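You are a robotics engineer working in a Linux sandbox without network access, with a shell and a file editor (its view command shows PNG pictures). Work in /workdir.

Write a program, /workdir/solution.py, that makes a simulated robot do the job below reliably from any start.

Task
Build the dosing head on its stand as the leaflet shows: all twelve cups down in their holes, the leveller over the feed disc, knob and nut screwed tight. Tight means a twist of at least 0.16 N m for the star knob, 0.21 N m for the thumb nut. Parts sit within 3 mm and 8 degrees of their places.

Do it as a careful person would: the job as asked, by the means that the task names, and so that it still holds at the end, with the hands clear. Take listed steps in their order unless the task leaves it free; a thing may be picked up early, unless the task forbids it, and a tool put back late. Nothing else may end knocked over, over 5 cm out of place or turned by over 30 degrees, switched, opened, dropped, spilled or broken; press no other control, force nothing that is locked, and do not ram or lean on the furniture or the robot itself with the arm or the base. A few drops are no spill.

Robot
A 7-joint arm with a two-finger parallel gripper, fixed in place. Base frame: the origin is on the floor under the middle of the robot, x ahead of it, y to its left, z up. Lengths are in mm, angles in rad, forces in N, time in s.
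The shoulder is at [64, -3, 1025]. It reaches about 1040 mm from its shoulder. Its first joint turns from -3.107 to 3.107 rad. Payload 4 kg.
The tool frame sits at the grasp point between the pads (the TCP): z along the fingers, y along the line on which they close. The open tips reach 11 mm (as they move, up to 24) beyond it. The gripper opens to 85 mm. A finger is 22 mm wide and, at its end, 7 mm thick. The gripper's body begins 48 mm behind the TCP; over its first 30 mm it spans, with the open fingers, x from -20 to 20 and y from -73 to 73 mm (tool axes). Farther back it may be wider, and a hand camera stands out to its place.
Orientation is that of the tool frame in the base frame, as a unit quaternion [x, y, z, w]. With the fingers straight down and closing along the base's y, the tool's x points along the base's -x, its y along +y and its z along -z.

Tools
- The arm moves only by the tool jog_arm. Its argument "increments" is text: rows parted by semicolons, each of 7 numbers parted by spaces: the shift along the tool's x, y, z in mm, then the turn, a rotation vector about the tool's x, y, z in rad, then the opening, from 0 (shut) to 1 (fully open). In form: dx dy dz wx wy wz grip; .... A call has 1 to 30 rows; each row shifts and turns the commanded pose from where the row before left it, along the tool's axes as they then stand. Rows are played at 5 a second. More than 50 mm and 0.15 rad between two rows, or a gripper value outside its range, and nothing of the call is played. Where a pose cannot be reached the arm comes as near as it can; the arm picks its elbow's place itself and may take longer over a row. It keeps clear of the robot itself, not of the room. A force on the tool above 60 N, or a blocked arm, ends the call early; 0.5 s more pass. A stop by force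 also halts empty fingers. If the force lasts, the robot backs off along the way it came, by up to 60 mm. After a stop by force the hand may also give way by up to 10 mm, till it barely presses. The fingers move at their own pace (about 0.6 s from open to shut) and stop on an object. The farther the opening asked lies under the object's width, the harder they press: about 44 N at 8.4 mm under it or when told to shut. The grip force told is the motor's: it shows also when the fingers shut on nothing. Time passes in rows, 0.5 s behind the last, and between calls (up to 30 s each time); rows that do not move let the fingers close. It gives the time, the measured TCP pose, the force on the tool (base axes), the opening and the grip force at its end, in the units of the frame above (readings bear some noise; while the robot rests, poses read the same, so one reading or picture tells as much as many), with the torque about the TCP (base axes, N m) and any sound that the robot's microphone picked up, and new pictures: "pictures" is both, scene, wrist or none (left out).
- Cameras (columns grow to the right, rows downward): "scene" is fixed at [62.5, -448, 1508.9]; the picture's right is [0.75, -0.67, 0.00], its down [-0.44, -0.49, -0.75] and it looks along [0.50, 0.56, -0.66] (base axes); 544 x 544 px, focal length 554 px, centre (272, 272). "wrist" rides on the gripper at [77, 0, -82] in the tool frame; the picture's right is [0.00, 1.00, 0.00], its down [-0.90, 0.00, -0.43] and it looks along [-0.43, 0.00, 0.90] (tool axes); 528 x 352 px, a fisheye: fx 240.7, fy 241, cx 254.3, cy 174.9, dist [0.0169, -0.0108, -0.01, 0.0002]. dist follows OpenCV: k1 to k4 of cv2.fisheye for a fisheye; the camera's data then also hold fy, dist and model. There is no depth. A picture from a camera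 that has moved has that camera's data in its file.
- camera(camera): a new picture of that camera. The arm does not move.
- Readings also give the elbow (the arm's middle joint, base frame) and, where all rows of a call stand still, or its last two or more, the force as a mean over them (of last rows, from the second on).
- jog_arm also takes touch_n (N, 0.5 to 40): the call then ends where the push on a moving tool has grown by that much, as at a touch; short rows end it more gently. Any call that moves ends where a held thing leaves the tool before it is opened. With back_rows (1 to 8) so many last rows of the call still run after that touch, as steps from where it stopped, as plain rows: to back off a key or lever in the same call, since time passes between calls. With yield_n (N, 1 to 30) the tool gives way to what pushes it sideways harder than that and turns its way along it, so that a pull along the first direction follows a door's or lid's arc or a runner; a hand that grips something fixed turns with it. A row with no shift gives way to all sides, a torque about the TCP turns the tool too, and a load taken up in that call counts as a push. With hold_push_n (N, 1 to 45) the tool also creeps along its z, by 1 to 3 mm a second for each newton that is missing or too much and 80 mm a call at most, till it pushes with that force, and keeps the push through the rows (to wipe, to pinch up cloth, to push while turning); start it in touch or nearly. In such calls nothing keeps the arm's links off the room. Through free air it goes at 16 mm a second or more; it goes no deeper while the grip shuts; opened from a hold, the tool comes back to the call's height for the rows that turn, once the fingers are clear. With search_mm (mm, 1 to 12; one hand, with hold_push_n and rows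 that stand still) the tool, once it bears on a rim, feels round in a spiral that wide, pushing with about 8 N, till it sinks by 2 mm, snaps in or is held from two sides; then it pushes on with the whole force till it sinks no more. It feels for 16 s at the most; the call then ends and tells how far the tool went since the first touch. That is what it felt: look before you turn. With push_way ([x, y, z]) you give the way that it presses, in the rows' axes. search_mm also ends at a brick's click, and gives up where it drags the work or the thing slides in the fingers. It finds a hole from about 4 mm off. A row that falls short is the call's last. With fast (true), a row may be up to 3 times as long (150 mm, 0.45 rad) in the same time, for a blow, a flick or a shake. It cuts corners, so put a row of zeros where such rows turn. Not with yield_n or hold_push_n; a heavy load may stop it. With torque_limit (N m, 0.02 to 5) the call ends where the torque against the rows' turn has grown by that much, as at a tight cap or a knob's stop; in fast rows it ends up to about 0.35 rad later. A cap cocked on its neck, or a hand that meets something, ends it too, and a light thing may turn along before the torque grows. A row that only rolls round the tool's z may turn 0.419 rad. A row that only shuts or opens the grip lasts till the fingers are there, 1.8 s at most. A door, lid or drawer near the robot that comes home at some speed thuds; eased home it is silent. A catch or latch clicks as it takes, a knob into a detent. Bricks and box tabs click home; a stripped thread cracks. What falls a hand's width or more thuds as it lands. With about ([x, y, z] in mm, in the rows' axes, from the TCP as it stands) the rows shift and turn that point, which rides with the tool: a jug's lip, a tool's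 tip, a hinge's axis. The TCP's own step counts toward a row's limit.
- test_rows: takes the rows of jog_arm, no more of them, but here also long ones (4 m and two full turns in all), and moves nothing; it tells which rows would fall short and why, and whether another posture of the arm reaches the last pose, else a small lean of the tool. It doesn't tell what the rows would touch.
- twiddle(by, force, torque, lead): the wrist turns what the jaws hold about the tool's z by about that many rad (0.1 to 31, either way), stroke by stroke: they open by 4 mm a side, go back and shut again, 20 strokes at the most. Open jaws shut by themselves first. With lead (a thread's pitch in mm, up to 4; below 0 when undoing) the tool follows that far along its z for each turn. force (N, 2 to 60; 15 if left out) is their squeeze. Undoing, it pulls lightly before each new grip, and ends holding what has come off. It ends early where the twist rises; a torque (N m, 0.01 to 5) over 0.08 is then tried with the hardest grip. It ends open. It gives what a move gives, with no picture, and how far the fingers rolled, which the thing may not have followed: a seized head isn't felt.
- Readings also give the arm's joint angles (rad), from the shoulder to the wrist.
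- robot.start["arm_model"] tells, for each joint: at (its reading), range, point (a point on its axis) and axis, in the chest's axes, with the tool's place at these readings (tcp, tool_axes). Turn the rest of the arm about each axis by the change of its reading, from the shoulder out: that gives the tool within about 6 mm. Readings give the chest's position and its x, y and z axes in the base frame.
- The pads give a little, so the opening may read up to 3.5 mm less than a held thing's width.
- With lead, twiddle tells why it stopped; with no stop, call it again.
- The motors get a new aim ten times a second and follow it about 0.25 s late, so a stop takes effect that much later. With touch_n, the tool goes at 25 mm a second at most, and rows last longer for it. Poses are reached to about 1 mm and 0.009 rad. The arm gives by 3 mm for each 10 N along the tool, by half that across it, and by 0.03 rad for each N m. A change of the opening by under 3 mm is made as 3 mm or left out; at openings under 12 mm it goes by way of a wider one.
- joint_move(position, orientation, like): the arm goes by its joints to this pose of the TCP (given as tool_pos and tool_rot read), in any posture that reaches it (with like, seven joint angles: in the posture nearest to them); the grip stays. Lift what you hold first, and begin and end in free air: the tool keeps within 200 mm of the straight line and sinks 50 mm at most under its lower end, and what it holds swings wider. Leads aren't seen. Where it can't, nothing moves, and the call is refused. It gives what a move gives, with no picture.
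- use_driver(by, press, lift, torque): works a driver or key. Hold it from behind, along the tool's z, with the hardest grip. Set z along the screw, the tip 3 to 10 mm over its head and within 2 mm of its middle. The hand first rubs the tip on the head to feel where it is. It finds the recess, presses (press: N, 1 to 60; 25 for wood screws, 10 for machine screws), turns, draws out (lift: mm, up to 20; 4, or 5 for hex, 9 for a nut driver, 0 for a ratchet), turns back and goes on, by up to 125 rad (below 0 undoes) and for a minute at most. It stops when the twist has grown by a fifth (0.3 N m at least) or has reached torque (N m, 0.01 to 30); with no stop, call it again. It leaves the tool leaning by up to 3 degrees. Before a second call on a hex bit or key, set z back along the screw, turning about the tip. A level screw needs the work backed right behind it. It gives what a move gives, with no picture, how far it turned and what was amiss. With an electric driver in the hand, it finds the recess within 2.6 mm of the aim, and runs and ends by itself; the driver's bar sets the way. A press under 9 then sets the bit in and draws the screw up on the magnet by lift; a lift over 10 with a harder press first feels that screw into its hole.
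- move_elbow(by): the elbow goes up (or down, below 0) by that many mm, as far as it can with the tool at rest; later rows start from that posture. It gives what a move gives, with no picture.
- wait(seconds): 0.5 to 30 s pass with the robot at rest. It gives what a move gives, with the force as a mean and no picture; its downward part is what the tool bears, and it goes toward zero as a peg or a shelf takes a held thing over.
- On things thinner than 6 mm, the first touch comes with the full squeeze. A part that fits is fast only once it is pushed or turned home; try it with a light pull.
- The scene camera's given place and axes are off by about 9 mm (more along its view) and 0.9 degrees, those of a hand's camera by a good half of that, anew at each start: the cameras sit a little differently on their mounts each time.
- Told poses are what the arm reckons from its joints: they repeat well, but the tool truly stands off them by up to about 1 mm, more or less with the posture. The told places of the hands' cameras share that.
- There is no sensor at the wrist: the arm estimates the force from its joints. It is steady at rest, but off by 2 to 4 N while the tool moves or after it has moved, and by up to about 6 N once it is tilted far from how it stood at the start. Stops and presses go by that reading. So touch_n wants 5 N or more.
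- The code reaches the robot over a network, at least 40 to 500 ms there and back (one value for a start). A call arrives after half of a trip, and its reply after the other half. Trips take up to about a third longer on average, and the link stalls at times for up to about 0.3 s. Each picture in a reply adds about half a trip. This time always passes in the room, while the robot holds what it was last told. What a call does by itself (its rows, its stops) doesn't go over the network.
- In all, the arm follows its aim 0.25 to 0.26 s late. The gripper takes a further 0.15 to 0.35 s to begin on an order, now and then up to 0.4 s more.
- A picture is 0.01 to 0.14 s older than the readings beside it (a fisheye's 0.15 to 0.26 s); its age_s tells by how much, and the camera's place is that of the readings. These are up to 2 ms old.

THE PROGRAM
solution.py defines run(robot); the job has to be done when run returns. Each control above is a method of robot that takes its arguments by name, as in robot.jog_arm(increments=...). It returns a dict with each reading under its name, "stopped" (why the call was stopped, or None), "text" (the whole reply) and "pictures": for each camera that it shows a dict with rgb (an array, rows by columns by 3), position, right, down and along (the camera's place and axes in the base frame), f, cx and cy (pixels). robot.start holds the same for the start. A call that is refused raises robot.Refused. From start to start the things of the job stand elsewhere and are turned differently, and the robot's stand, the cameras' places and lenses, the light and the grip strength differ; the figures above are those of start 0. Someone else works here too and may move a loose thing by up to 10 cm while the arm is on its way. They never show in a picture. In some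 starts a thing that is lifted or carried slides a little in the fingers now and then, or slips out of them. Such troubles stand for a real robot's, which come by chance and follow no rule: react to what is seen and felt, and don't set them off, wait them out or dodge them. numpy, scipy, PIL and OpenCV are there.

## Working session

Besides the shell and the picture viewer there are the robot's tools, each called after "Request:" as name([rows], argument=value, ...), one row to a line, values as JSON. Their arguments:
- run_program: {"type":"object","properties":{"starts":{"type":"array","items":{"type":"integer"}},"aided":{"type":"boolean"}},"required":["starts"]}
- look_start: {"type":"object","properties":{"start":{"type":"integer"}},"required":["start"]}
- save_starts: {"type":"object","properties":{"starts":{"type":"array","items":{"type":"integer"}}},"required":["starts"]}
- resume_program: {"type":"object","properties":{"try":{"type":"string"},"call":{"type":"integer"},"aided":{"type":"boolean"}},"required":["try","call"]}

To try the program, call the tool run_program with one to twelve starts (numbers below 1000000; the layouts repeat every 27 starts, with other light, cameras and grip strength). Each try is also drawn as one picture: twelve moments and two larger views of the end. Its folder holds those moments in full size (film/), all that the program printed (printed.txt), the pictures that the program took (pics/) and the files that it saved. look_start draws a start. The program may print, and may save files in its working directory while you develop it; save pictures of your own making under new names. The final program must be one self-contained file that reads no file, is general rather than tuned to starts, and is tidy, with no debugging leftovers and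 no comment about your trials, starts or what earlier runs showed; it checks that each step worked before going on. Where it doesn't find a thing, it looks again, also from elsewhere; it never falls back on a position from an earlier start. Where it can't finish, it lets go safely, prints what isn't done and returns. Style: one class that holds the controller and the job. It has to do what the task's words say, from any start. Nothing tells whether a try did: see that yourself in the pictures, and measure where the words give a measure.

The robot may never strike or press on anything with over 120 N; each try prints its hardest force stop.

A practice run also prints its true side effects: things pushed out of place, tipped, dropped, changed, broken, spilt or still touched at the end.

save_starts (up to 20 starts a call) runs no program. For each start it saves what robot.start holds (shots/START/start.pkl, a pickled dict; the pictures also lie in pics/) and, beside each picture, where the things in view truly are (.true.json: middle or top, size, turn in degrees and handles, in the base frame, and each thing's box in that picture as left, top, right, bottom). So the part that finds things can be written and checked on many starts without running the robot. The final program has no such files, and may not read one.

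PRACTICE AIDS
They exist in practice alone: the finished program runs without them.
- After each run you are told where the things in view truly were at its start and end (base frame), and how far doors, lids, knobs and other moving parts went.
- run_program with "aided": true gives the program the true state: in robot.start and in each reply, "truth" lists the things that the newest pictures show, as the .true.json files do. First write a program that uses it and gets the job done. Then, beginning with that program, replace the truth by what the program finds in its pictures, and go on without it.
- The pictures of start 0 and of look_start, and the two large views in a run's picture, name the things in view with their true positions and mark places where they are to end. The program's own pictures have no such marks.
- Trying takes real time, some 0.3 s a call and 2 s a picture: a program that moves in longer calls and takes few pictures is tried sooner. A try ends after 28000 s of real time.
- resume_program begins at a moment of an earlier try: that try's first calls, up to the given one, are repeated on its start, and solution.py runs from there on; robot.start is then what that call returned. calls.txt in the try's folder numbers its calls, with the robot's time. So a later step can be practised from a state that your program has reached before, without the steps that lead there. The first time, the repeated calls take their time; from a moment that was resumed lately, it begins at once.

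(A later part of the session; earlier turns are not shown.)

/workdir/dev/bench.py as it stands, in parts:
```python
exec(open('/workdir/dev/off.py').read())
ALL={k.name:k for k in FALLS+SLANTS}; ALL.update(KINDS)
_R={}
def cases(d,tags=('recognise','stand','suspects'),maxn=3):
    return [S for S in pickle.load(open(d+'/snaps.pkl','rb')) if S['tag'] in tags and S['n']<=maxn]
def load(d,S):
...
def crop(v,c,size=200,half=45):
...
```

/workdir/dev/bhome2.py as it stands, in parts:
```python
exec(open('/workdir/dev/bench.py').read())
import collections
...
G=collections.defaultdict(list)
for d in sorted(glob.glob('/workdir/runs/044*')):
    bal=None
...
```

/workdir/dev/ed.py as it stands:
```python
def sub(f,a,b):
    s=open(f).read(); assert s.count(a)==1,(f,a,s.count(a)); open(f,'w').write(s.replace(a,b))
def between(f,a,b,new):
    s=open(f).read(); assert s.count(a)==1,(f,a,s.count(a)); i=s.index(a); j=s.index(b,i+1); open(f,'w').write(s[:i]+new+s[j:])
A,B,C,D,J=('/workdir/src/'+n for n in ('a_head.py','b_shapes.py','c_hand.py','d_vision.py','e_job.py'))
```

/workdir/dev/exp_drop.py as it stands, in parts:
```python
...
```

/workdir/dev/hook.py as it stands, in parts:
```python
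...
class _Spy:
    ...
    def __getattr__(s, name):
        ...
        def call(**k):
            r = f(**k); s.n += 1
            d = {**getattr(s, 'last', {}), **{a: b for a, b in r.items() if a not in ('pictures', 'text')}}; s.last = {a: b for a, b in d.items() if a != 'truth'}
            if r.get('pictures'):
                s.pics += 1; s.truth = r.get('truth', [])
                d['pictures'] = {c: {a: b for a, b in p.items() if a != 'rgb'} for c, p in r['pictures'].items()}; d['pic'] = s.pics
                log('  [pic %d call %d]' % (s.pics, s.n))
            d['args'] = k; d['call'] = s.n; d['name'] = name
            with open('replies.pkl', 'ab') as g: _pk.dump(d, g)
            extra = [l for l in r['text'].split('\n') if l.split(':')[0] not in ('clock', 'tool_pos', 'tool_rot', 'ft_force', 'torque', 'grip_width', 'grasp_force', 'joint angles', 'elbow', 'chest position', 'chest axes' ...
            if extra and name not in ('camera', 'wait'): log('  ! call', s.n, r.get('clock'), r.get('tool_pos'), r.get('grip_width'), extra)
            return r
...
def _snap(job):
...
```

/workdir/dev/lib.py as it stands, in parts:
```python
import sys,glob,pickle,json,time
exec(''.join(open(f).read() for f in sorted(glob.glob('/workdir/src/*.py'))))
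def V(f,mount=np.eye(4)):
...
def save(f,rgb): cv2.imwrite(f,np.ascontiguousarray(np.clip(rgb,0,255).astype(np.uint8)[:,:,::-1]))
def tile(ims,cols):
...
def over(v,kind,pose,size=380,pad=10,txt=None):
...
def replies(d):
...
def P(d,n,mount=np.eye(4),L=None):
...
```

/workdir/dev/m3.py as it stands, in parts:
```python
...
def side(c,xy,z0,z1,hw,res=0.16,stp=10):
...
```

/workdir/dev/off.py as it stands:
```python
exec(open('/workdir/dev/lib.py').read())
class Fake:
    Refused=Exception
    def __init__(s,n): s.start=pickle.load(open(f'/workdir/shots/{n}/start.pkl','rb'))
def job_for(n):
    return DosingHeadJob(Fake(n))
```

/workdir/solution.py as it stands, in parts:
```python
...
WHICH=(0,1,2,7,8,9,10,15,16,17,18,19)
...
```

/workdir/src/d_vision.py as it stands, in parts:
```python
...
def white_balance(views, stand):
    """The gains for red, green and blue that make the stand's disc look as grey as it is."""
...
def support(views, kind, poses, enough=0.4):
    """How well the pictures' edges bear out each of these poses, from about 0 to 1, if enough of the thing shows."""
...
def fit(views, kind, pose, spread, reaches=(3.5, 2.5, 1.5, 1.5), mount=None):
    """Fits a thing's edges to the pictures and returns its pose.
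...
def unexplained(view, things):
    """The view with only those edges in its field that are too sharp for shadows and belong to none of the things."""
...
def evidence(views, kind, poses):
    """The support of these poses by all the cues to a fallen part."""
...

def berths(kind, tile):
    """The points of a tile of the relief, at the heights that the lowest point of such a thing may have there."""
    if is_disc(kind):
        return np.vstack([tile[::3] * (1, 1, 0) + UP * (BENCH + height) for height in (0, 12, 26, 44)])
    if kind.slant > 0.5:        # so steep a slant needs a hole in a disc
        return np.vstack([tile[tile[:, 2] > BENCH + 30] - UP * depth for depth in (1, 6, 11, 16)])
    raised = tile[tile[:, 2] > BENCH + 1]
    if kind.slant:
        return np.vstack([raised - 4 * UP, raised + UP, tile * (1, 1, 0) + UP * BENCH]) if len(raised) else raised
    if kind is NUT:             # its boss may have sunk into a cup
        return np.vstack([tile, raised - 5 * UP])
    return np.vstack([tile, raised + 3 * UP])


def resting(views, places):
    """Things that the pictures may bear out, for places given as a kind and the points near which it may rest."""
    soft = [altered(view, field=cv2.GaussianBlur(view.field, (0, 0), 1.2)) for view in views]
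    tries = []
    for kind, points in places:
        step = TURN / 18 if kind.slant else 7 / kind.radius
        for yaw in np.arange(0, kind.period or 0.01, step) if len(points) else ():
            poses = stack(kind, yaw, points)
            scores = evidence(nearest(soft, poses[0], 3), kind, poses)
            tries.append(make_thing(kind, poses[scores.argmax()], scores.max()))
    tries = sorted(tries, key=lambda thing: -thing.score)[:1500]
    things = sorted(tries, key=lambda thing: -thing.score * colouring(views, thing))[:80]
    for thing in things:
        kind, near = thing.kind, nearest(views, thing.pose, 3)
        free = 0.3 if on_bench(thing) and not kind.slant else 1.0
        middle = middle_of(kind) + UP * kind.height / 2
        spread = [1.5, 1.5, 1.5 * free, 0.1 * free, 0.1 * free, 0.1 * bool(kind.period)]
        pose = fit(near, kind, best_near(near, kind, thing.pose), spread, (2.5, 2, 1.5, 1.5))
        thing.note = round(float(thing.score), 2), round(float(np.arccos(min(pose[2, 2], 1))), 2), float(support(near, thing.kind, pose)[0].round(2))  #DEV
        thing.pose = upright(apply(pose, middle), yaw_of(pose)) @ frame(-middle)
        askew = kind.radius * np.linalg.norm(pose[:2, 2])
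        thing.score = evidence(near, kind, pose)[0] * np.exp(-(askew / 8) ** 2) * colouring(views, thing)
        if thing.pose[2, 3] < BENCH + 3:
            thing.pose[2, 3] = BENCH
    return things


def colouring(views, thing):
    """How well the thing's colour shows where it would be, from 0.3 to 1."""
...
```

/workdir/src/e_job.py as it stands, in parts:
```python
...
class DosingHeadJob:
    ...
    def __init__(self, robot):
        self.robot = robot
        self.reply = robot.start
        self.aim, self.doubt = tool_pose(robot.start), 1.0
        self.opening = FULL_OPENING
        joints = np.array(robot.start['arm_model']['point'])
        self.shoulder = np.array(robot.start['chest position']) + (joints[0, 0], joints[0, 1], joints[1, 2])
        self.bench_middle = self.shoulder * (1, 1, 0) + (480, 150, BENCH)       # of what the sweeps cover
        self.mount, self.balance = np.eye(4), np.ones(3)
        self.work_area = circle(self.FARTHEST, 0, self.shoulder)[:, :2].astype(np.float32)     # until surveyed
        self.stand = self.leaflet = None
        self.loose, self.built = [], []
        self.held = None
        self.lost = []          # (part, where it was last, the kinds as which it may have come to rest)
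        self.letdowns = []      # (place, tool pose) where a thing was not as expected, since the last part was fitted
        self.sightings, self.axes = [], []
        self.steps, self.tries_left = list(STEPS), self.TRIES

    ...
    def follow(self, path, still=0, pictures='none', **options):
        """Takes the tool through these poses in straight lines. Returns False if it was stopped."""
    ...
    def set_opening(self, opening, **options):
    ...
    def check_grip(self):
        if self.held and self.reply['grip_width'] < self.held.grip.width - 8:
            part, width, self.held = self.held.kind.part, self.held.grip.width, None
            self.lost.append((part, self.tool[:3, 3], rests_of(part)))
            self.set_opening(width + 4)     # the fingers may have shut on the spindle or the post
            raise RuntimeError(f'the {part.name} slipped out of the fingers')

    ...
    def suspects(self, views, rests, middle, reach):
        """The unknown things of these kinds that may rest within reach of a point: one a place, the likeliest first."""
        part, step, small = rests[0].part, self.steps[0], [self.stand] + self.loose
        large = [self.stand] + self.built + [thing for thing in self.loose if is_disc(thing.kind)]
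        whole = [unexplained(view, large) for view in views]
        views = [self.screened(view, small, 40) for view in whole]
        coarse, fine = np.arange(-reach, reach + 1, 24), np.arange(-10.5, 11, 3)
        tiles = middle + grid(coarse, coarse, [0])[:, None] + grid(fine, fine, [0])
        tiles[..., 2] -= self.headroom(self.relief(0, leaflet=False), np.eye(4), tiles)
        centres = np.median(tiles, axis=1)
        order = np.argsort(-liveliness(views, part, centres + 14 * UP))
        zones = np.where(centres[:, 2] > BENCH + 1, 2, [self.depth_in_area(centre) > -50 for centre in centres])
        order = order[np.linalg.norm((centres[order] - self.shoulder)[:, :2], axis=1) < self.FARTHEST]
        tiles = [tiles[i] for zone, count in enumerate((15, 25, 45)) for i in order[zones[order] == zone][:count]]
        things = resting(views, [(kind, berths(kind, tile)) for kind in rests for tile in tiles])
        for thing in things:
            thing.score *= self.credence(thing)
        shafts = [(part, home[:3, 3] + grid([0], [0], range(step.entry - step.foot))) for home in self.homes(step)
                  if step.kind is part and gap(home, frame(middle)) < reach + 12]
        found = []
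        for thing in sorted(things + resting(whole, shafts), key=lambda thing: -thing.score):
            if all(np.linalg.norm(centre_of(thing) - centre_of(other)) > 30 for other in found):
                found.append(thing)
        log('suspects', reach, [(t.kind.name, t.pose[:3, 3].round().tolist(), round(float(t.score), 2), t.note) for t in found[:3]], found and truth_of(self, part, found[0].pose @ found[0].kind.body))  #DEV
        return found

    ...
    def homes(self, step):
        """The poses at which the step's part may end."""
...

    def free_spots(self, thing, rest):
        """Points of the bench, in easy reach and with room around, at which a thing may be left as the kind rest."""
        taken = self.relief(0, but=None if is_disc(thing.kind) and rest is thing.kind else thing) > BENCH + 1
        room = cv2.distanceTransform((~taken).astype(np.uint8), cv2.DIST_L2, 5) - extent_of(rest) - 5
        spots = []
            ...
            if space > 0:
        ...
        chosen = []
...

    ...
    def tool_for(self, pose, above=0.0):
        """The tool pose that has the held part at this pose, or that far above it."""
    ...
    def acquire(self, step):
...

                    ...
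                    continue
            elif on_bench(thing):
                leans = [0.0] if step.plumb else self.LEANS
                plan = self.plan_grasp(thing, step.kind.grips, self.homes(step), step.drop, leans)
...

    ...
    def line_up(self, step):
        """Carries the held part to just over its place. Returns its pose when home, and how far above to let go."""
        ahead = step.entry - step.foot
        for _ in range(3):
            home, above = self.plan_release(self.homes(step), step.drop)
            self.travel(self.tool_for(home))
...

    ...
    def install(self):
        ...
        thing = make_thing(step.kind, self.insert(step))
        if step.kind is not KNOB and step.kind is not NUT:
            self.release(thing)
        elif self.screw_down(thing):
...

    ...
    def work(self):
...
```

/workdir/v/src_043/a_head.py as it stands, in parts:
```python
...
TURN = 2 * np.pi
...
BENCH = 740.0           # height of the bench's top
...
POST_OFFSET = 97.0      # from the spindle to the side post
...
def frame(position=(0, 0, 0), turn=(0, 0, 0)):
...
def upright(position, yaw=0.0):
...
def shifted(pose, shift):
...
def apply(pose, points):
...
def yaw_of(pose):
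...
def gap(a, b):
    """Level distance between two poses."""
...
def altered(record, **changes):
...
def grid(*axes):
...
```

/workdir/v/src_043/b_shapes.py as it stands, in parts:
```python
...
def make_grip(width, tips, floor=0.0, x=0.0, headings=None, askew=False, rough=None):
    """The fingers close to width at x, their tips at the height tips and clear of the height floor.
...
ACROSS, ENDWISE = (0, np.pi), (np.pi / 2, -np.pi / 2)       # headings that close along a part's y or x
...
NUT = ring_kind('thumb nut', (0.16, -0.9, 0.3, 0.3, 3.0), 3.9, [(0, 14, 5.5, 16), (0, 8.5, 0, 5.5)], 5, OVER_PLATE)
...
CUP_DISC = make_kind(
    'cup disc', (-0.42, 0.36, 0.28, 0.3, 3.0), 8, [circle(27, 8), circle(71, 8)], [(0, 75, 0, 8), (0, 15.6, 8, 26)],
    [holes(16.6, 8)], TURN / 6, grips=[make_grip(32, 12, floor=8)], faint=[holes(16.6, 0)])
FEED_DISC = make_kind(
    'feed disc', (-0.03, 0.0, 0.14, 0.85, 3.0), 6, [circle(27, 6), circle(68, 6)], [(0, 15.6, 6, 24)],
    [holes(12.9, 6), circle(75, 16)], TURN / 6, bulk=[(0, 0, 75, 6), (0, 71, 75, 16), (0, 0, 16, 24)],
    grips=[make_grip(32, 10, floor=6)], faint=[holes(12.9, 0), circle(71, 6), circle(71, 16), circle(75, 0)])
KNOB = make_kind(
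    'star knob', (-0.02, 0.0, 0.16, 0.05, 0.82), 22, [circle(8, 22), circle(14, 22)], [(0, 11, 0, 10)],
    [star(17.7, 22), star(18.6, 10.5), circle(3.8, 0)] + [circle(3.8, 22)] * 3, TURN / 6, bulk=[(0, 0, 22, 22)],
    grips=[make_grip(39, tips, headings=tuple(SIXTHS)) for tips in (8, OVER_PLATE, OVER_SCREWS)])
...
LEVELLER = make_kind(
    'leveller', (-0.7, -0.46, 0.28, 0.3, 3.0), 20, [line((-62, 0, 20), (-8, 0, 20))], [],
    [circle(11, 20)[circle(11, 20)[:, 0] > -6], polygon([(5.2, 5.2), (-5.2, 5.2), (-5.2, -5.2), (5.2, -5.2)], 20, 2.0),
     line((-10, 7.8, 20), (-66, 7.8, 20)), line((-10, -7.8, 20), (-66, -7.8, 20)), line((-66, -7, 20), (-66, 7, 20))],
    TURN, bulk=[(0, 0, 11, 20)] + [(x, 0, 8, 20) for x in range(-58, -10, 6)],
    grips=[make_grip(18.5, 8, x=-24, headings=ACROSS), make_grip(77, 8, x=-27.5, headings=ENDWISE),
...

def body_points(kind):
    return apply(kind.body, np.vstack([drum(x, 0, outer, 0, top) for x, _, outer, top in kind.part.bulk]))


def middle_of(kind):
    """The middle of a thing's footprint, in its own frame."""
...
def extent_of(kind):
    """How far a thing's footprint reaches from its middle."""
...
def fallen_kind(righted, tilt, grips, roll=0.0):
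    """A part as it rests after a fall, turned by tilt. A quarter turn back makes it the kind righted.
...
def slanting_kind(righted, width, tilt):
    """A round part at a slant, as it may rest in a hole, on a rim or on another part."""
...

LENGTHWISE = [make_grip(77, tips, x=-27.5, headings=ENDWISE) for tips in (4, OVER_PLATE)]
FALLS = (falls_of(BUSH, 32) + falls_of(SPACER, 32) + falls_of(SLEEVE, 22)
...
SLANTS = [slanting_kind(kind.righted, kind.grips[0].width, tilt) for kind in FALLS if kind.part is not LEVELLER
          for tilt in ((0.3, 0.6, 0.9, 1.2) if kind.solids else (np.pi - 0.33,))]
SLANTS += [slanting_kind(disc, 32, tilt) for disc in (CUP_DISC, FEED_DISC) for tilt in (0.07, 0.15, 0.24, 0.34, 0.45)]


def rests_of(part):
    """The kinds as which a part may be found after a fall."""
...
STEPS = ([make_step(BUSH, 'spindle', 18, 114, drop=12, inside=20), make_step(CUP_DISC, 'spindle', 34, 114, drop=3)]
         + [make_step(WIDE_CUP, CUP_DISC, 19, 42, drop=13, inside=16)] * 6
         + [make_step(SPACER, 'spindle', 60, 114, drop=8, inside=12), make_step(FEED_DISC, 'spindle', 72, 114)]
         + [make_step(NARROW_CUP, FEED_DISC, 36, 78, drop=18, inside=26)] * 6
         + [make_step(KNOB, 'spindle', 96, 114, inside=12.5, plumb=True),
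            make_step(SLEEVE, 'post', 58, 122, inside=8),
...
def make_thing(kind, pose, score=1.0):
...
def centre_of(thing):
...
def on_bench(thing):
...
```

```bash
cd /workdir && python3 - <<'EOF'
exec(open('dev/bench.py').read())
d='runs/045_start57'
S=[S for S in cases(d) if S['pic']==138][0]
job,vs,part,T=load(d,S); print(T)
c=apply(job.stand.pose,np.array([POST_OFFSET-20,0,105.]))
save('/tmp/a.png',tile([crop(v,c,450,110) for v in vs],3))
EOF
awk "/^STEP leveller/{p=1} /^STEP thumb/{p=0} p" runs/045_start57/log.txt | grep -E '^(STEP|SETB|plan|sure|grasp|forget|release)' | cut -c1-120 | uniq -c | head -70
```

```text
[]
      1 STEP leveller 1176.0
      1 plan leveller 100.0 None
      1 plan leveller 2.7 (0.3, 18.5, 8)
      1 sure leveller 0.92
      1 grasp [-3.02 -0.35 23.77] [-3.32 -0.27 23.68] [0.9] 16.0
      1 release [722.6   0.1 740. ] 0.0 0.0
      1 plan leveller 3.2 (0.0, 18.5, 8)
      1 sure leveller 0.89
      1 grasp [-0.35 -0.14 23.3 ] [-0.65 -0.39 23.3 ] [0.88] 16.0
      1 release [672.7 197.  824. ] 1.5 0.0
      1 SETBACK the leveller slipped out of the fingers 
      1 STEP leveller 1236.6
      1 plan leveller 5.3 (0.0, 18.5, 8)
      1 forget leveller [663. 189.]
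      1 SETBACK the hand met something above the leveller 
      1 STEP leveller 1710.5
      1 plan toppled leveller 4.9 (0.78, 77, 4)
      1 sure toppled leveller 0.33
      1 forget toppled leveller [ 945. -273.]
      1 plan toppled leveller 4.8 (0.78, 77, 4)
      1 sure toppled leveller 0.36
      1 forget toppled leveller [ 882. -337.]
      1 plan toppled leveller 4.9 (0.84, 77, 4)
      1 sure toppled leveller 0.37
      1 forget toppled leveller [ 958. -259.]
      1 plan toppled leveller 100.0 None
      1 plan toppled leveller 11.4 (0.89, 77, 4)
      1 sure toppled leveller 0.24
      1 forget toppled leveller [ 861. -574.]
      1 plan toppled leveller 100.0 None
      1 plan toppled leveller 10.3 (0.89, 77, 4)
      1 sure toppled leveller 0.22
      1 forget toppled leveller [ 867. -554.]
      1 plan toppled leveller 7.5 (0.84, 77, 4)
      1 sure toppled leveller 0.03
      1 forget toppled leveller [ 889. -520.]
      1 plan toppled leveller 100.0 None
      1 plan toppled leveller 21.2 (0.78, 16, np.float64(7.000000000000002))
      1 sure toppled leveller 0.34
      1 forget toppled leveller [1005. -213.]
      1 plan toppled leveller 6.3 (0.89, 77, 4)
      1 sure toppled leveller 0.35
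      1 forget toppled leveller [ 986. -230.]
      1 plan toppled leveller 21.5 (0.89, 77, 4)
      1 sure toppled leveller 0.34
      1 forget toppled leveller [ 957. -260.]
      1 plan toppled leveller 100.0 None
      1 plan toppled leveller 22.3 (0.78, 16, np.float64(7.000000000000002))
      1 sure toppled leveller -0.04
      1 forget toppled leveller [ 969. -291.]
      1 plan toppled leveller 100.0 None
      1 plan toppled leveller 8.2 (0.84, 77, 4)
      1 sure toppled leveller 0.1
      1 forget toppled leveller [ 832. -602.]
      1 plan toppled leveller 7.5 (0.84, 77, 4)
      1 sure toppled leveller 0.3
      1 forget toppled leveller [ 871. -546.]
      1 plan toppled leveller 5.7 (0.89, 77, 4)
      1 sure toppled leveller 0.37
      1 forget toppled leveller [ 969. -248.]
      1 plan toppled leveller 7.3 (0.84, 77, 4)
      1 sure toppled leveller -0.02
      1 forget toppled leveller [ 869. -530.]
      1 SETBACK the leveller could not be taken 
      1 STEP leveller 5082.9
      1 plan upturned leveller 7.5 (0.78, 77, 4)
      1 sure upturned leveller 0.42
      1 forget upturned leveller [ 795. -345.]
      1 plan toppled leveller 5.2 (0.72, 77, 4)
      1 sure toppled leveller 0.4
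```

View /tmp/a.png

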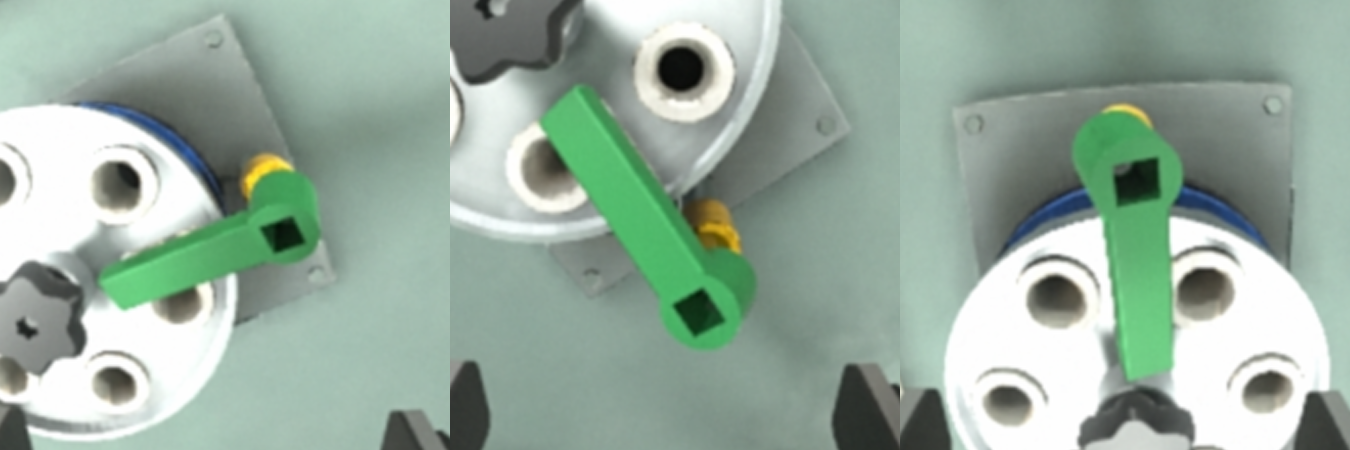

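```bash
cd /workdir && python3 - <<'EOF'
exec(open('dev/bench.py').read())
d='runs/045_start57'
S=[S for S in cases(d) if S['pic']==138][0]
job,vs,part,T=load(d,S)
home=job.homes(job.steps[0])[0]
G=grid(np.arange(-4,4.1,2),(-1,1),np.arange(10,40,2),np.arange(-0.4,0.1,0.05),np.arange(-0.3,0.31,0.05))
poses=[home@frame(g[:3],(0,0,g[4]))@frame(turn=(0,g[3],0)) for g in G]
sc=support(vs,LEVELLER,poses); b=sc.argmax(); print(G[b],sc[b])
p=fit(vs,LEVELLER,poses[b],[2,2,2,.1,.1,.1]); r=np.linalg.inv(home)@p; print(r[:3,3],Rotation.from_matrix(r[:3,:3]).as_rotvec(),support(vs,LEVELLER,p))
EOF
awk "/^STEP leveller/{p=1} /^STEP thumb/{p=0} p" runs/045_start57/log.txt | grep -v '\[pic' | grep -v '^seen' | tail -42 | cut -c1-200 | head -28
```

```text
[ 2.   -1.   28.   -0.35  0.05] 0.5308834021869122
[ 1.59 -0.83 24.1 ] [ 0.13 -0.27  0.03] [0.77]
suspects 24 [('upturned leveller', [527.0, -67.0, 740.0], 0.2, (0.21, 0.0, 0.27)), ('upturned leveller', [546.0, -92.0, 740.0], 0.19, (0.17, 0.01, 0.24)), ('upturned leveller', [492.0, -32.0, 740.0], 
SETBACK no leveller was found 
STEP leveller 7423.6
suspects 696 [('leveller', [673.0, 198.0, 834.0], 0.29, (0.26, 0.05, 0.44)), ('upturned leveller', [376.0, 81.0, 740.0], 0.25, (0.31, 0.02, 0.35)), ('toppled leveller', [910.0, -305.0, 740.0], 0.24, (
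proud [0. 0. 2. 0.] 0.23 0.23 0.3
suspects 24 [('leveller', [672.0, 198.0, 833.0], 0.24, (0.22, 0.03, 0.42)), ('upturned leveller', [666.0, 172.0, 754.0], 0.12, (0.1, 0.02, 0.18)), ('upturned leveller', [690.0, 180.0, 864.0], 0.1, (0.
suspects 24 [('upturned leveller', [414.0, 46.0, 740.0], 0.21, (0.21, 0.0, 0.27)), ('upturned leveller', [389.0, 65.0, 740.0], 0.17, (0.13, 0.0, 0.22)), ('upturned leveller', [368.0, 91.0, 740.0], 0.1
suspects 24 [('toppled leveller', [902.0, -316.0, 740.0], 0.3, (0.24, 0.02, 0.44)), ('toppled leveller', [870.0, -349.0, 740.0], 0.25, (0.26, 0.0, 0.36)), ('toppled leveller', [848.0, -371.0, 740.0], 
plan toppled leveller 4.8 (0.78, 77, 4)
sure toppled leveller 0.39
forget toppled leveller [ 902. -316.]
suspects 24 [('toppled leveller', [927.0, -292.0, 740.0], 0.33, (0.28, 0.02, 0.49)), ('toppled leveller', [907.0, -312.0, 740.0], 0.3, (0.4, 0.0, 0.48)), ('toppled leveller', [894.0, -324.0, 740.0], 0
suspects 264 [('toppled leveller', [868.0, -350.0, 740.0], 0.3, (0.33, 0.0, 0.45)), ('leveller', [853.0, -561.0, 740.0], 0.25, (0.25, 0.01, 0.35)), ('toppled leveller', [862.0, -516.0, 740.0], 0.23, (
suspects 24 [('toppled leveller', [881.0, -335.0, 740.0], 0.26, (0.15, 0.0, 0.38)), ('toppled leveller', [861.0, -358.0, 740.0], 0.25, (0.29, 0.01, 0.37)), ('toppled leveller', [840.0, -381.0, 740.0],
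suspects 24 [('toppled leveller', [855.0, -561.0, 740.0], 0.27, (0.21, 0.02, 0.35)), ('toppled leveller', [842.0, -590.0, 740.0], 0.26, (0.14, 0.01, 0.35)), ('toppled leveller', [835.0, -536.0, 740.0]
suspects 24 [('toppled leveller', [879.0, -544.0, 740.0], 0.25, (0.22, 0.0, 0.33)), ('toppled leveller', [842.0, -504.0, 740.0], 0.24, (0.17, 0.02, 0.33)), ('toppled leveller', [910.0, -435.0, 740.0],
plan toppled leveller 7.7 (0.84, 77, 4)
sure toppled leveller 0.22
forget toppled leveller [ 861. -563.]
SETBACK the arm did not arrive (None) 
STEP leveller 7901.4
suspects 696 [('leveller', [673.0, 198.0, 833.0], 0.31, (0.27, 0.04, 0.45)), ('upturned leveller', [376.0, 81.0, 740.0], 0.25, (0.3, 0.03, 0.36)), ('upturned leveller', [441.0, 19.0, 740.0], 0.24, (0.
proud [0. 1. 7. 0.] 0.23 0.19 0.3
suspects 24 [('leveller', [673.0, 198.0, 832.0], 0.28, (0.24, 0.04, 0.44)), ('upturned leveller', [691.0, 181.0, 864.0], 0.11, (0.1, 0.04, 0.15)), ('upturned leveller', [649.0, 214.0, 816.0], 0.1, (0.
suspects 24 [('upturned leveller', [412.0, 48.0, 740.0], 0.17, (0.22, 0.01, 0.26)), ('upturned leveller', [389.0, 71.0, 740.0], 0.15, (0.14, 0.01, 0.24)), ('upturned leveller', [340.0, 119.0, 740.0], 
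suspects 24 [('upturned leveller', [417.0, 37.0, 740.0], 0.2, (0.18, 0.0, 0.3)), ('upturned leveller', [396.0, 63.0, 740.0], 0.15, (0.21, 0.01, 0.28)), ('upturned leveller', [413.0, 47.0, 740.0], 0.12
plan leveller 0.7 (0.0, 18.5, 8)
sure leveller 0.49
```

```bash
cd /workdir && cp -r src v/src_045 && python3 - <<'EOF'
exec(open('dev/ed.py').read())
# leveller hanging on the post
sub(B,"""SLANTS += [slanting_kind(disc, 32, tilt) for disc in (CUP_DISC, FEED_DISC) for tilt in (0.07, 0.15, 0.24, 0.34, 0.45)]
""","""SLANTS += [slanting_kind(disc, 32, tilt) for disc in (CUP_DISC, FEED_DISC) for tilt in (0.07, 0.15, 0.24, 0.34, 0.45)]
SLANTS += [slanting_leveller(tilt, roll) for tilt, roll in grid((-0.28, -0.14), (-0.12, 0, 0.12))]
""")
sub(B,"LENGTHWISE = [",'''def slanting_leveller(tilt, roll):
    """The leveller with its arm drooping, as it may hang on the post or lie with its hub on something."""
    kind = fallen_kind(LEVELLER, (roll, tilt, 0), [])
    x, _, z = apply(kind.body, np.array([-24.0, 0, 8]))
    return altered(kind, name='slanting leveller', slant=-tilt, solids=[],
                   grips=[make_grip(18.5, z, x=x, headings=ACROSS)])


LENGTHWISE = [''')
between(J,"        shafts = [(part, home","        found = []","""        ways_in = grid([0], [0], range(-15, step.entry - step.foot))
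        shafts = [(kind, apply(home, middle_of(part)) + ways_in) for home in self.homes(step) for kind in rests
                  if step.kind is part and kind.body[2, 2] > 0.94 and gap(home, frame(middle)) < reach + 12]
""")
sub(D,"""        thing.score = evidence(near, kind, pose)[0] * np.exp(-(askew / 8) ** 2) * colouring(views, thing)
""","""        thing.score = own_evidence(near, kind, pose) * np.exp(-(askew / 8) ** 2) * colouring(views, thing)
""")
sub(D,"def berths(kind, tile):",'''def own_evidence(views, kind, pose):
    """The evidence for a pose, less that of edges which run on past both ends of a part that lies on its side."""
    beyond = [pose @ frame((side * extent_of(kind), 0, 0)) for side in (-2, 2) if kind.solids]
    return evidence(views, kind, pose)[0] - max(0, min((evidence(views, kind, one)[0] for one in beyond), default=0))


def berths(kind, tile):''')
EOF
ls dev; cat > dev/bsus.py <<'EOF'
# usage: bsus.py SRC OUT glob... : top suspects for all close looks
import sys
src=open('/workdir/dev/lib.py').read().replace('/workdir/src/',sys.argv[1]+'/')
exec(open('/workdir/dev/bench.py').read().replace("exec(open('/workdir/dev/off.py').read())",src+'\n'+open('/workdir/dev/off.py').read().split('\n',1)[1]))
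def log(*a): pass
out={}
for d in sorted(sum([glob.glob('/workdir/runs/'+g) for g in sys.argv[3:]],[])):
    try: all_=pickle.load(open(d+'/snaps.pkl','rb'))
    except Exception: continue
    SS=[S for S in all_ if S['tag']=='suspects' and S.get('reach')==24][:6]
    if not SS: continue
    s0=[x for x in all_ if x['tag']=='survey'][0]; bal=None
    for S in SS:
        job,vs,part,T=load(d,S)
        if bal is None: bal=white_balance([P(d,n,job.mount,_R[d]) for n in range(s0['pic']-3,s0['pic']+1)],job.stand.pose)
        for v in vs: v.balance=bal
        if not job.steps: continue
        f=job.suspects(vs,rests_of(part),S['middle'],24)
        if f: out[d.split('/')[-1],S['pic']]=(f[0].kind.name,centre_of(f[0]).round(),round(float(f[0].score),2),min([np.linalg.norm(centre_of(f[0])-t['centre']) for t in T],default=-1))
    _R.clear(); pickle.dump(out,open(sys.argv[2],'wb'))
EOF
(timeout 570 python3 dev/bsus.py /workdir/src /tmp/new.pkl '045_start57' '03[89]*' '040*' & timeout 570 python3 dev/bsus.py /workdir/v/src_045 /tmp/old.pkl '045_start57' '03[89]*' '040*'; wait); python3 - <<'EOF'
import pickle,numpy as np
o,n=(pickle.load(open(f'/tmp/{x}.pkl','rb')) for x in ('old','new'))
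K=[k for k in o if k in n]; print(len(K))
for k in K:
    if o[k][0]!=n[k][0] or abs(o[k][2]-n[k][2])>0.03: print(k,o[k][0],o[k][2],round(o[k][3]),'->',n[k][0],n[k][2],round(n[k][3]))
EOF
```

```text
ba.py
base.py
base3.py
bclose.py
bconf.py
bench.py
bhome.py
bhome2.py
bsurvey.py
bsus.py
build.sh
cal007.pkl
cam.py
e1.py
e2.py
e3.py
e4.py
ed.py
exp_drop.py
exp_entry.py
exp_home.py
exp_loose.py
exp_over.py
exp_real.py
exp_slip.py
exp_tip.py
found007.pkl
g1.py
hook.py
layouts.txt
lib.py
m1.py
m2.py
m3.py
m4.py
m5.py
m6.py
m7.py
mk.sh
mont.py
nearstand.py
off.py
par0.json
par0b.json
perch.py
recog.py
simall.sh
simright.py
sum.sh
t1.py
t10.py
t2.py
t3.py
t4.py
t5.py
t6.py
t7.py
t8.py
t9.py
75
('040_start229', 84) toppled narrow cup 0.93 -1 -> toppled narrow cup 0.89 -1
('045_start57', 150) leveller 0.22 -1 -> slanting leveller 0.28 -1
('045_start57', 168) leveller 0.27 -1 -> slanting leveller 0.29 -1
```

```bash
cd /workdir && python3 - <<'EOF'
exec(open('dev/bench.py').read())
d='runs/045_start57'
all_=pickle.load(open(d+'/snaps.pkl','rb')); s0=all_[0]
SS=[S for S in all_ if S['tag']=='suspects' and S['reach']==24 and 'leveller' in S['rests']]
bal=None
for S in SS[:4]+SS[8:30:3]:
    job,vs,part,T=load(d,S)
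    if bal is None: bal=white_balance([P(d,n,job.mount,_R[d]) for n in range(s0['pic']-3,s0['pic']+1)],job.stand.pose)
    for v in vs: v.balance=bal
    print(S['pic'],S['middle'].round(),end=' '); f=job.suspects(vs,rests_of(part),S['middle'],24)
S=SS[0]; job,vs,part,T=load(d,S)
for v in vs: v.balance=bal
home=job.homes(job.steps[0])[0]
p=home@frame((1.59,-.83,24.1),(0.13,-0.27,0.03))
un=[unexplained(v,[job.stand]+job.built) for v in vs]
print(support(vs,LEVELLER,p),support(un,LEVELLER,p),colouring(vs,make_thing(LEVELLER,p)))
for k in SLANTS[-6:]:
    q=p@np.linalg.inv(k.body); print(k.body[2,:3],q[:3,3]-home[:3,3],apply(q,middle_of(k))-apply(home,middle_of(LEVELLER)),q[:2,2])
EOF
```

```text
138 [655. 214. 740.] suspects 24 [('leveller', [662.0, 188.0, 819.0], 0.3, (0.21, 0.01, 0.33)), ('leveller', [668.0, 198.0, 849.0], 0.26, (0.17, 0.05, 0.36)), ('toppled leveller', [652.0, 177.0, 753.0], 0.05, (0.17, 0.13, 0.23))] 
144 [459.  -1. 751.] suspects 24 [('upturned leveller', [467.0, -7.0, 740.0], 0.19, (0.2, 0.01, 0.26)), ('upturned leveller', [435.0, 25.0, 740.0], 0.17, (0.2, 0.0, 0.26)), ('upturned leveller', [443.0, 16.0, 740.0], 0.11, (0.21, 0.01, 0.24))] 
147 [435.  23. 751.] suspects 24 [('upturned leveller', [445.0, 16.0, 740.0], 0.2, (0.21, 0.0, 0.27)), ('upturned leveller', [414.0, 45.0, 740.0], 0.18, (0.22, 0.01, 0.27)), ('upturned leveller', [387.0, 73.0, 740.0], 0.13, (0.22, 0.01, 0.29))] 
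150 [653. 215. 842.] suspects 24 [('slanting leveller', [672.0, 197.0, 830.0], 0.28, (0.34, 0.11, 0.78)), ('slanting leveller', [653.0, 209.0, 815.0], 0.19, (0.15, 0.01, 0.24))] 
184 [450.   8. 751.] suspects 24 [('upturned leveller', [454.0, -1.0, 740.0], 0.2, (0.16, 0.0, 0.25)), ('upturned leveller', [413.0, 46.0, 740.0], 0.16, (0.21, 0.01, 0.29)), ('upturned leveller', [435.0, 19.0, 740.0], 0.06, (0.08, 0.0, 0.1))] 
208 [655. 220. 844.] suspects 24 [('slanting leveller', [673.0, 198.0, 828.0], 0.27, (0.24, 0.03, 0.37)), ('toppled leveller', [639.0, 236.0, 750.0], 0.15, (0.14, 0.02, 0.2)), ('slanting leveller', [619.0, 262.0, 740.0], 0.1, (0.14, 0.03, 0.18))] 
220 [ 926. -292.  740.] suspects 24 [('toppled leveller', [913.0, -304.0, 740.0], 0.31, (0.23, 0.0, 0.51)), ('toppled leveller', [946.0, -272.0, 740.0], 0.24, (0.17, 0.0, 0.34)), ('leveller', [928.0, -288.0, 740.0], 0.23, (0.16, 0.02, 0.33))] 
232 [ 870. -474.  751.] suspects 24 [('toppled leveller', [878.0, -527.0, 740.0], 0.25, (0.17, 0.0, 0.33)), ('toppled leveller', [861.0, -499.0, 740.0], 0.23, (0.19, 0.01, 0.32)), ('toppled leveller', [865.0, -416.0, 740.0], 0.22, (0.15, 0.03, 0.31))] 
247 [ 914. -303.  751.] suspects 24 [('toppled leveller', [904.0, -313.0, 740.0], 0.3, (0.23, 0.0, 0.49)), ('toppled leveller', [904.0, -313.0, 740.0], 0.29, (0.23, 0.01, 0.43)), ('upturned leveller', [970.0, -248.0, 740.0], 0.22, (0.2, 0.0, 0.31))] 
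262 [ 877. -468.  751.] suspects 24 [('toppled leveller', [853.0, -484.0, 740.0], 0.22, (0.17, 0.03, 0.31)), ('toppled leveller', [923.0, -415.0, 740.0], 0.21, (0.21, 0.02, 0.28)), ('toppled leveller', [869.0, -517.0, 740.0], 0.2, (0.14, 0.02, 0.26))] 
274 [ 881. -555.  740.] suspects 24 [('toppled leveller', [847.0, -555.0, 740.0], 0.26, (0.16, 0.0, 0.33)), ('leveller', [845.0, -585.0, 740.0], 0.2, (0.2, 0.0, 0.26))] 
286 [ 851. -449.  751.] suspects 24 [('toppled leveller', [847.0, -480.0, 740.0], 0.25, (0.21, 0.02, 0.35)), ('toppled leveller', [891.0, -434.0, 740.0], 0.2, (0.18, 0.02, 0.27)), ('upturned leveller', [905.0, -470.0, 740.0], 0.14, (0.14, 0.0, 0.18))] 
[0.75] [0.59] 0.9091311815142125
[ 0.28 -0.12  0.95] [2.1  4.34 6.5 ] [1.68 2.35 6.61] [-0.16 -0.18]
[0.28 0.   0.96] [-0.07  1.9   6.02] [-0.2   0.23  6.19] [-0.08 -0.1 ]
[0.28 0.12 0.95] [-2.32 -0.5   5.68] [-2.15 -1.85  5.9 ] [ 0.   -0.01]
[ 0.14 -0.12  0.98] [ 2.72  0.94 15.13] [ 2.35 -0.17 11.51] [-0.26 -0.09]
[0.14 0.   0.99] [ 1.2  -0.75 14.86] [ 0.98 -1.7  11.27] [-0.18 -0.  ]
[0.14 0.12 0.98] [-0.35 -2.43 14.56] [-0.42 -3.21 11.  ] [-0.1   0.09]
```

```bash
cd /workdir && python3 - <<'EOF'
exec(open('dev/ed.py').read())
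sub(D,"step = TURN / 18 if kind.slant else 7 / kind.radius","step = TURN / 18 if kind.slant and kind.part is not LEVELLER else 7 / kind.radius")
exec(open('dev/bench.py').read())
d='runs/045_start57'
all_=pickle.load(open(d+'/snaps.pkl','rb')); s0=all_[0]
SS=[S for S in all_ if S['tag']=='suspects' and S['pic'] in (138,150,144,220,232)]
bal=None; ims=[]
for S in SS:
    job,vs,part,T=load(d,S)
    if bal is None: bal=white_balance([P(d,n,job.mount,_R[d]) for n in range(s0['pic']-3,s0['pic']+1)],job.stand.pose)
    for v in vs: v.balance=bal
    t=time.time(); f=job.suspects(vs,rests_of(part),S['middle'],24); print(time.time()-t)
    if S['pic'] in (144,220,232):
        ims+=[over(v,f[0].kind,f[0].pose,400,130) for v in vs]
        un=[unexplained(v,[job.stand]) for v in vs]
        print([evidence(un,f[0].kind,f[0].pose@frame((x,0,0))).round(2) for x in (-80,-40,0,40,80)])
save('/tmp/a.png',tile(ims,3))
EOF
```

```text
suspects 24 [('slanting leveller', [669.0, 195.0, 830.0], 0.52, (0.25, 0.03, 0.62)), ('slanting leveller', [614.0, 253.0, 820.0], 0.18, (0.18, 0.04, 0.26))] 
35.622730016708374
suspects 24 [('upturned leveller', [467.0, -7.0, 740.0], 0.19, (0.2, 0.01, 0.26)), ('upturned leveller', [435.0, 25.0, 740.0], 0.17, (0.2, 0.0, 0.26)), ('upturned leveller', [443.0, 16.0, 740.0], 0.11, (0.21, 0.01, 0.24))] 
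10.719179630279541
[array([0.02]), array([0.12]), array([0.26]), array([0.09]), array([-0.01])]
suspects 24 [('slanting leveller', [669.0, 195.0, 830.0], 0.49, (0.36, 0.03, 0.6)), ('slanting leveller', [612.0, 251.0, 819.0], 0.18, (0.17, 0.03, 0.25))] 
37.825955629348755
suspects 24 [('toppled leveller', [913.0, -304.0, 740.0], 0.31, (0.23, 0.0, 0.51)), ('toppled leveller', [946.0, -272.0, 740.0], 0.24, (0.17, 0.0, 0.34)), ('leveller', [928.0, -288.0, 740.0], 0.23, (0.16, 0.02, 0.33))] 
11.261987209320068
[array([0.01]), array([0.17]), array([0.51]), array([0.25]), array([0.11])]
suspects 24 [('toppled leveller', [878.0, -527.0, 740.0], 0.25, (0.17, 0.0, 0.33)), ('toppled leveller', [861.0, -499.0, 740.0], 0.23, (0.19, 0.01, 0.32)), ('toppled leveller', [865.0, -416.0, 740.0], 0.22, (0.15, 0.03, 0.31))] 
11.514407873153687
[array([0.2]), array([0.22]), array([0.33]), array([0.08]), array([-0.03])]
```

View /tmp/a.png

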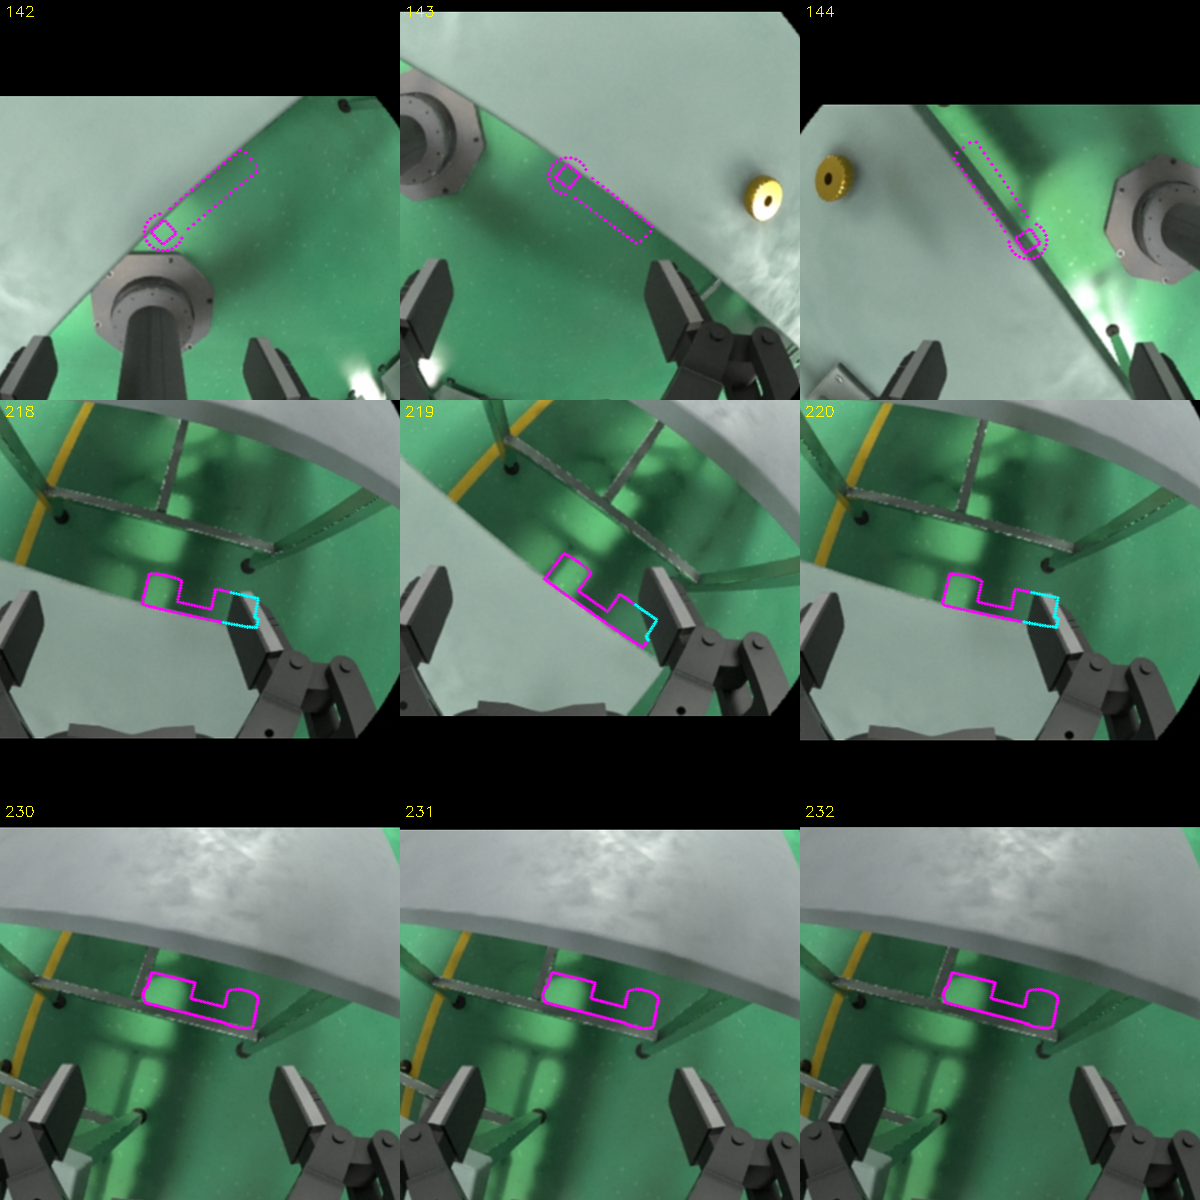

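```bash
cd /workdir && python3 - <<'EOF'
exec(open('dev/ed.py').read())
between(D,"def own_evidence","def berths","")
sub(D,"own_evidence(near, kind, pose) *","evidence(near, kind, pose)[0] *")
sub(B,"def body_points(kind):",'''def is_screwed(kind):
    return kind is KNOB or kind is NUT


def body_points(kind):''')
sub(J,"        if step.kind is not KNOB and step.kind is not NUT:\n","        if not is_screwed(step.kind):\n")
sub(J,"            elif on_bench(thing):\n                leans","            elif on_bench(thing) or self.on_thread(step, thing.pose):\n                leans")
sub(J,"    def free_spots(self",'''    def on_thread(self, step, pose):
        """Whether the step's part, at this pose, has caught its thread. It is then not pulled off again."""
        height = pose[2, 3] - BENCH
        return is_screwed(step.kind) and gap(pose, self.homes(step)[0]) < 4 and step.foot - 3 < height < step.entry - 3

    def free_spots(self''')
sub(J,"""        ahead = step.entry - step.foot
        for _ in range(3):
""","""        ahead, pose = step.entry - step.foot, self.tool @ self.held.pose
        if self.on_thread(step, pose):
            return upright((*pose[:2, 3], BENCH + step.foot), yaw_of(pose)), 0.0
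        for _ in range(3):
""")
EOF
awk 'length>120 && !/#DEV/' src/*.py
cat > dev/exp_entry.py <<'EOF'
# practice only: the fingers open and shut again as chosen parts enter their place; the normal recovery follows
class _Drop(_Job):
    done=[]; rng=np.random.default_rng(int(_tm.time()*1000)%100000)
    def line_up(s, step):
        on = s.on_thread(step, s.tool @ s.held.pose)
        home, above = super().line_up(step); n=len(STEPS)-len(s.steps)
        if n in WHICH and s.done.count(n) < (2 if n in (16,18,19) else 1) and not on:
            s.done.append(n); ahead=step.entry-step.foot
            h=s.rng.uniform(ahead+6, ahead+22); off=np.r_[s.rng.normal(0,OFF,2),0]
            s.follow([shifted(s.tool_for(home@upright((0,0,0),s.rng.normal(0,OFF*0.04)),h),off)], touch_n=7)
            held, s.held = s.held, None
            s.set_opening(s.reply['grip_width']+10); log('DROPPED at', round(h-ahead,1), off)
            s.held=held; s.set_opening(0); log('CAUGHT', s.reply['grip_width'])
        return home, above
def run(robot):
    t=_tm.process_time(); job=_Drop(_Spy(robot)); job.work(); _pk.dump(_snap(job), open('state.pkl', 'wb')); log('END cpu', round(_tm.process_time() - t), 'left', len(job.steps))
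EOF
source dev/mk.sh; mke "OFF=1.2; WHICH=(0,1,3,8,9,12,16,17,18,19)"; grep -n -B3 -A12 "wide cup does not go in" runs/045_start61/log.txt | grep -v '\[pic' | cut -c1-200;  grep -n -B8 "wide cup does not go in" runs/045_start61/log.txt | grep -v '\[pic' | cut -c1-200; python3 - <<'EOF'
exec(open('/workdir/dev/lib.py').read())
L=replies('/workdir/runs/045_start2700')
for r in L:
    if 1526<r['clock']<1535: print(r['call'],r['name'],r['clock'],r['tool_pos'],r['ft_force'],r['grip_width'],r['stopped'],str(r['args'])[:130])
EOF
```

```text
114-lowered 22.2 6.6
116-hold [0.51] 0.67 [-0.   -0.02 -2.06] 0.73 [ 0.52  2.12 -1.58] [-0.   -0.06] true-believed [-0.8 -1.1  1.2] tilt 11 1.57 
117:SETBACK the wide cup does not go in 
118-STEP wide cup 327.5
119-release [553.3 285.6 740. ] 0.0 0.0
121-hold [0.4] 0.5 [ 0.01  0.   -2.74] 0.79 [-10.1   -6.16   0.66] [0.29 0.18] true-believed [-4.7 -1.8  4.9] tilt 21 0.52 MOVED
125-suspects 24 [('wide cup', [554.0, 286.0, 740.0], 0.54, (0.45, 0.01, 0.73)), ('toppled wide cup', [537.0, 255.0, 740.0], 0.1, (0.07, 0.0, 0.11)), ('toppled wide cup', [579.0, 303.0, 740.0], 0.09, (
126-plan wide cup 5.2 (0.0, 38, 17)
128-seen [('wide cup', [554.2, 285.4], 0.71), ('wide cup', [508.7, 159.2], 0.63), ('wide cup', [442.5, 256.4], 0.59)]
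109-release [639.7 153.2 759. ] 3.0 6.6
111-hold [0.7] 0.8 [0.01 0.01 1.1 ] 0.81 [ 0.02 -2.1  -0.11] [0.   0.03] true-believed [-0.9  1.1 -0.9] tilt 0 1.57 
112-disc [666.08 108.11] -90.2 [0.86]
113-entry [-0.01 -0.44 25.9 ]
114-lowered 22.2 6.6
116-hold [0.51] 0.67 [-0.   -0.02 -2.06] 0.73 [ 0.52  2.12 -1.58] [-0.   -0.06] true-believed [-0.8 -1.1  1.2] tilt 11 1.57 
117:SETBACK the wide cup does not go in 
804 jog_arm 1527.4 [438.4, 30.5, 768.6] [-1.5, -1.8, 0.0] 28.0 None {'increments': '0.00000 -0.00000 0.00000 -0.00000 -0.00000 -0.00000 0.00000; 0.00000 -0.00000 0.00000 -0.00000 -0.00000 -0.00000 0
805 jog_arm 1528.6 [438.0, 30.2, 828.6] [-2.5, -0.6, -3.1] 28.0 None {'increments': '-0.01590 0.03202 -30.03291 0.00000 0.00000 0.00000 0.00000; -0.01590 0.03202 -30.03291 0.00000 0.00000 0.00000 0.0
806 jog_arm 1530.6 [665.7, 113.6, 907.4] [-2.8, -2.6, -0.7] 28.0 None {'increments': '33.81647 -7.63953 -6.33971 0.00019 0.00070 -0.00070 0.00000; 33.67578 -7.53115 -6.30858 -0.00013 0.00006 0.00036 0
807 jog_arm 1531.4 [666.2, 113.3, 905.4] [-2.1, -2.1, 3.4] 28.0 None {'increments': '-0.37969 0.07966 5.01542 -0.00021 0.00328 -0.00012 0.00000', 'pictures': 'none', 'touch_n': 7}
808 wait 1532.4 [666.0, 113.2, 905.3] [-2.2, -2.2, 3.5] 28.0 None {'seconds': 0.5}
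809 camera 1532.4 [666.0, 113.2, 905.3] [-2.2, -2.2, 3.5] 28.0 None {'camera': 'wrist'}
810 jog_arm 1533.4 [665.7, 112.6, 904.9] [-3.8, -3.2, 12.4] 28.0 None {'increments': '-0.56968 -0.19665 7.82982 -0.00133 -0.00069 -0.00147 0.00000', 'pictures': 'none'}
811 jog_arm 1534.2 [664.0, 115.0, 888.0] [-2.4, -0.9, 1.1] 28.0 None {'increments': '-0.40719 -0.89309 8.24648 0.00038 -0.00599 -0.00215 0.00000', 'pictures': 'none'}
```

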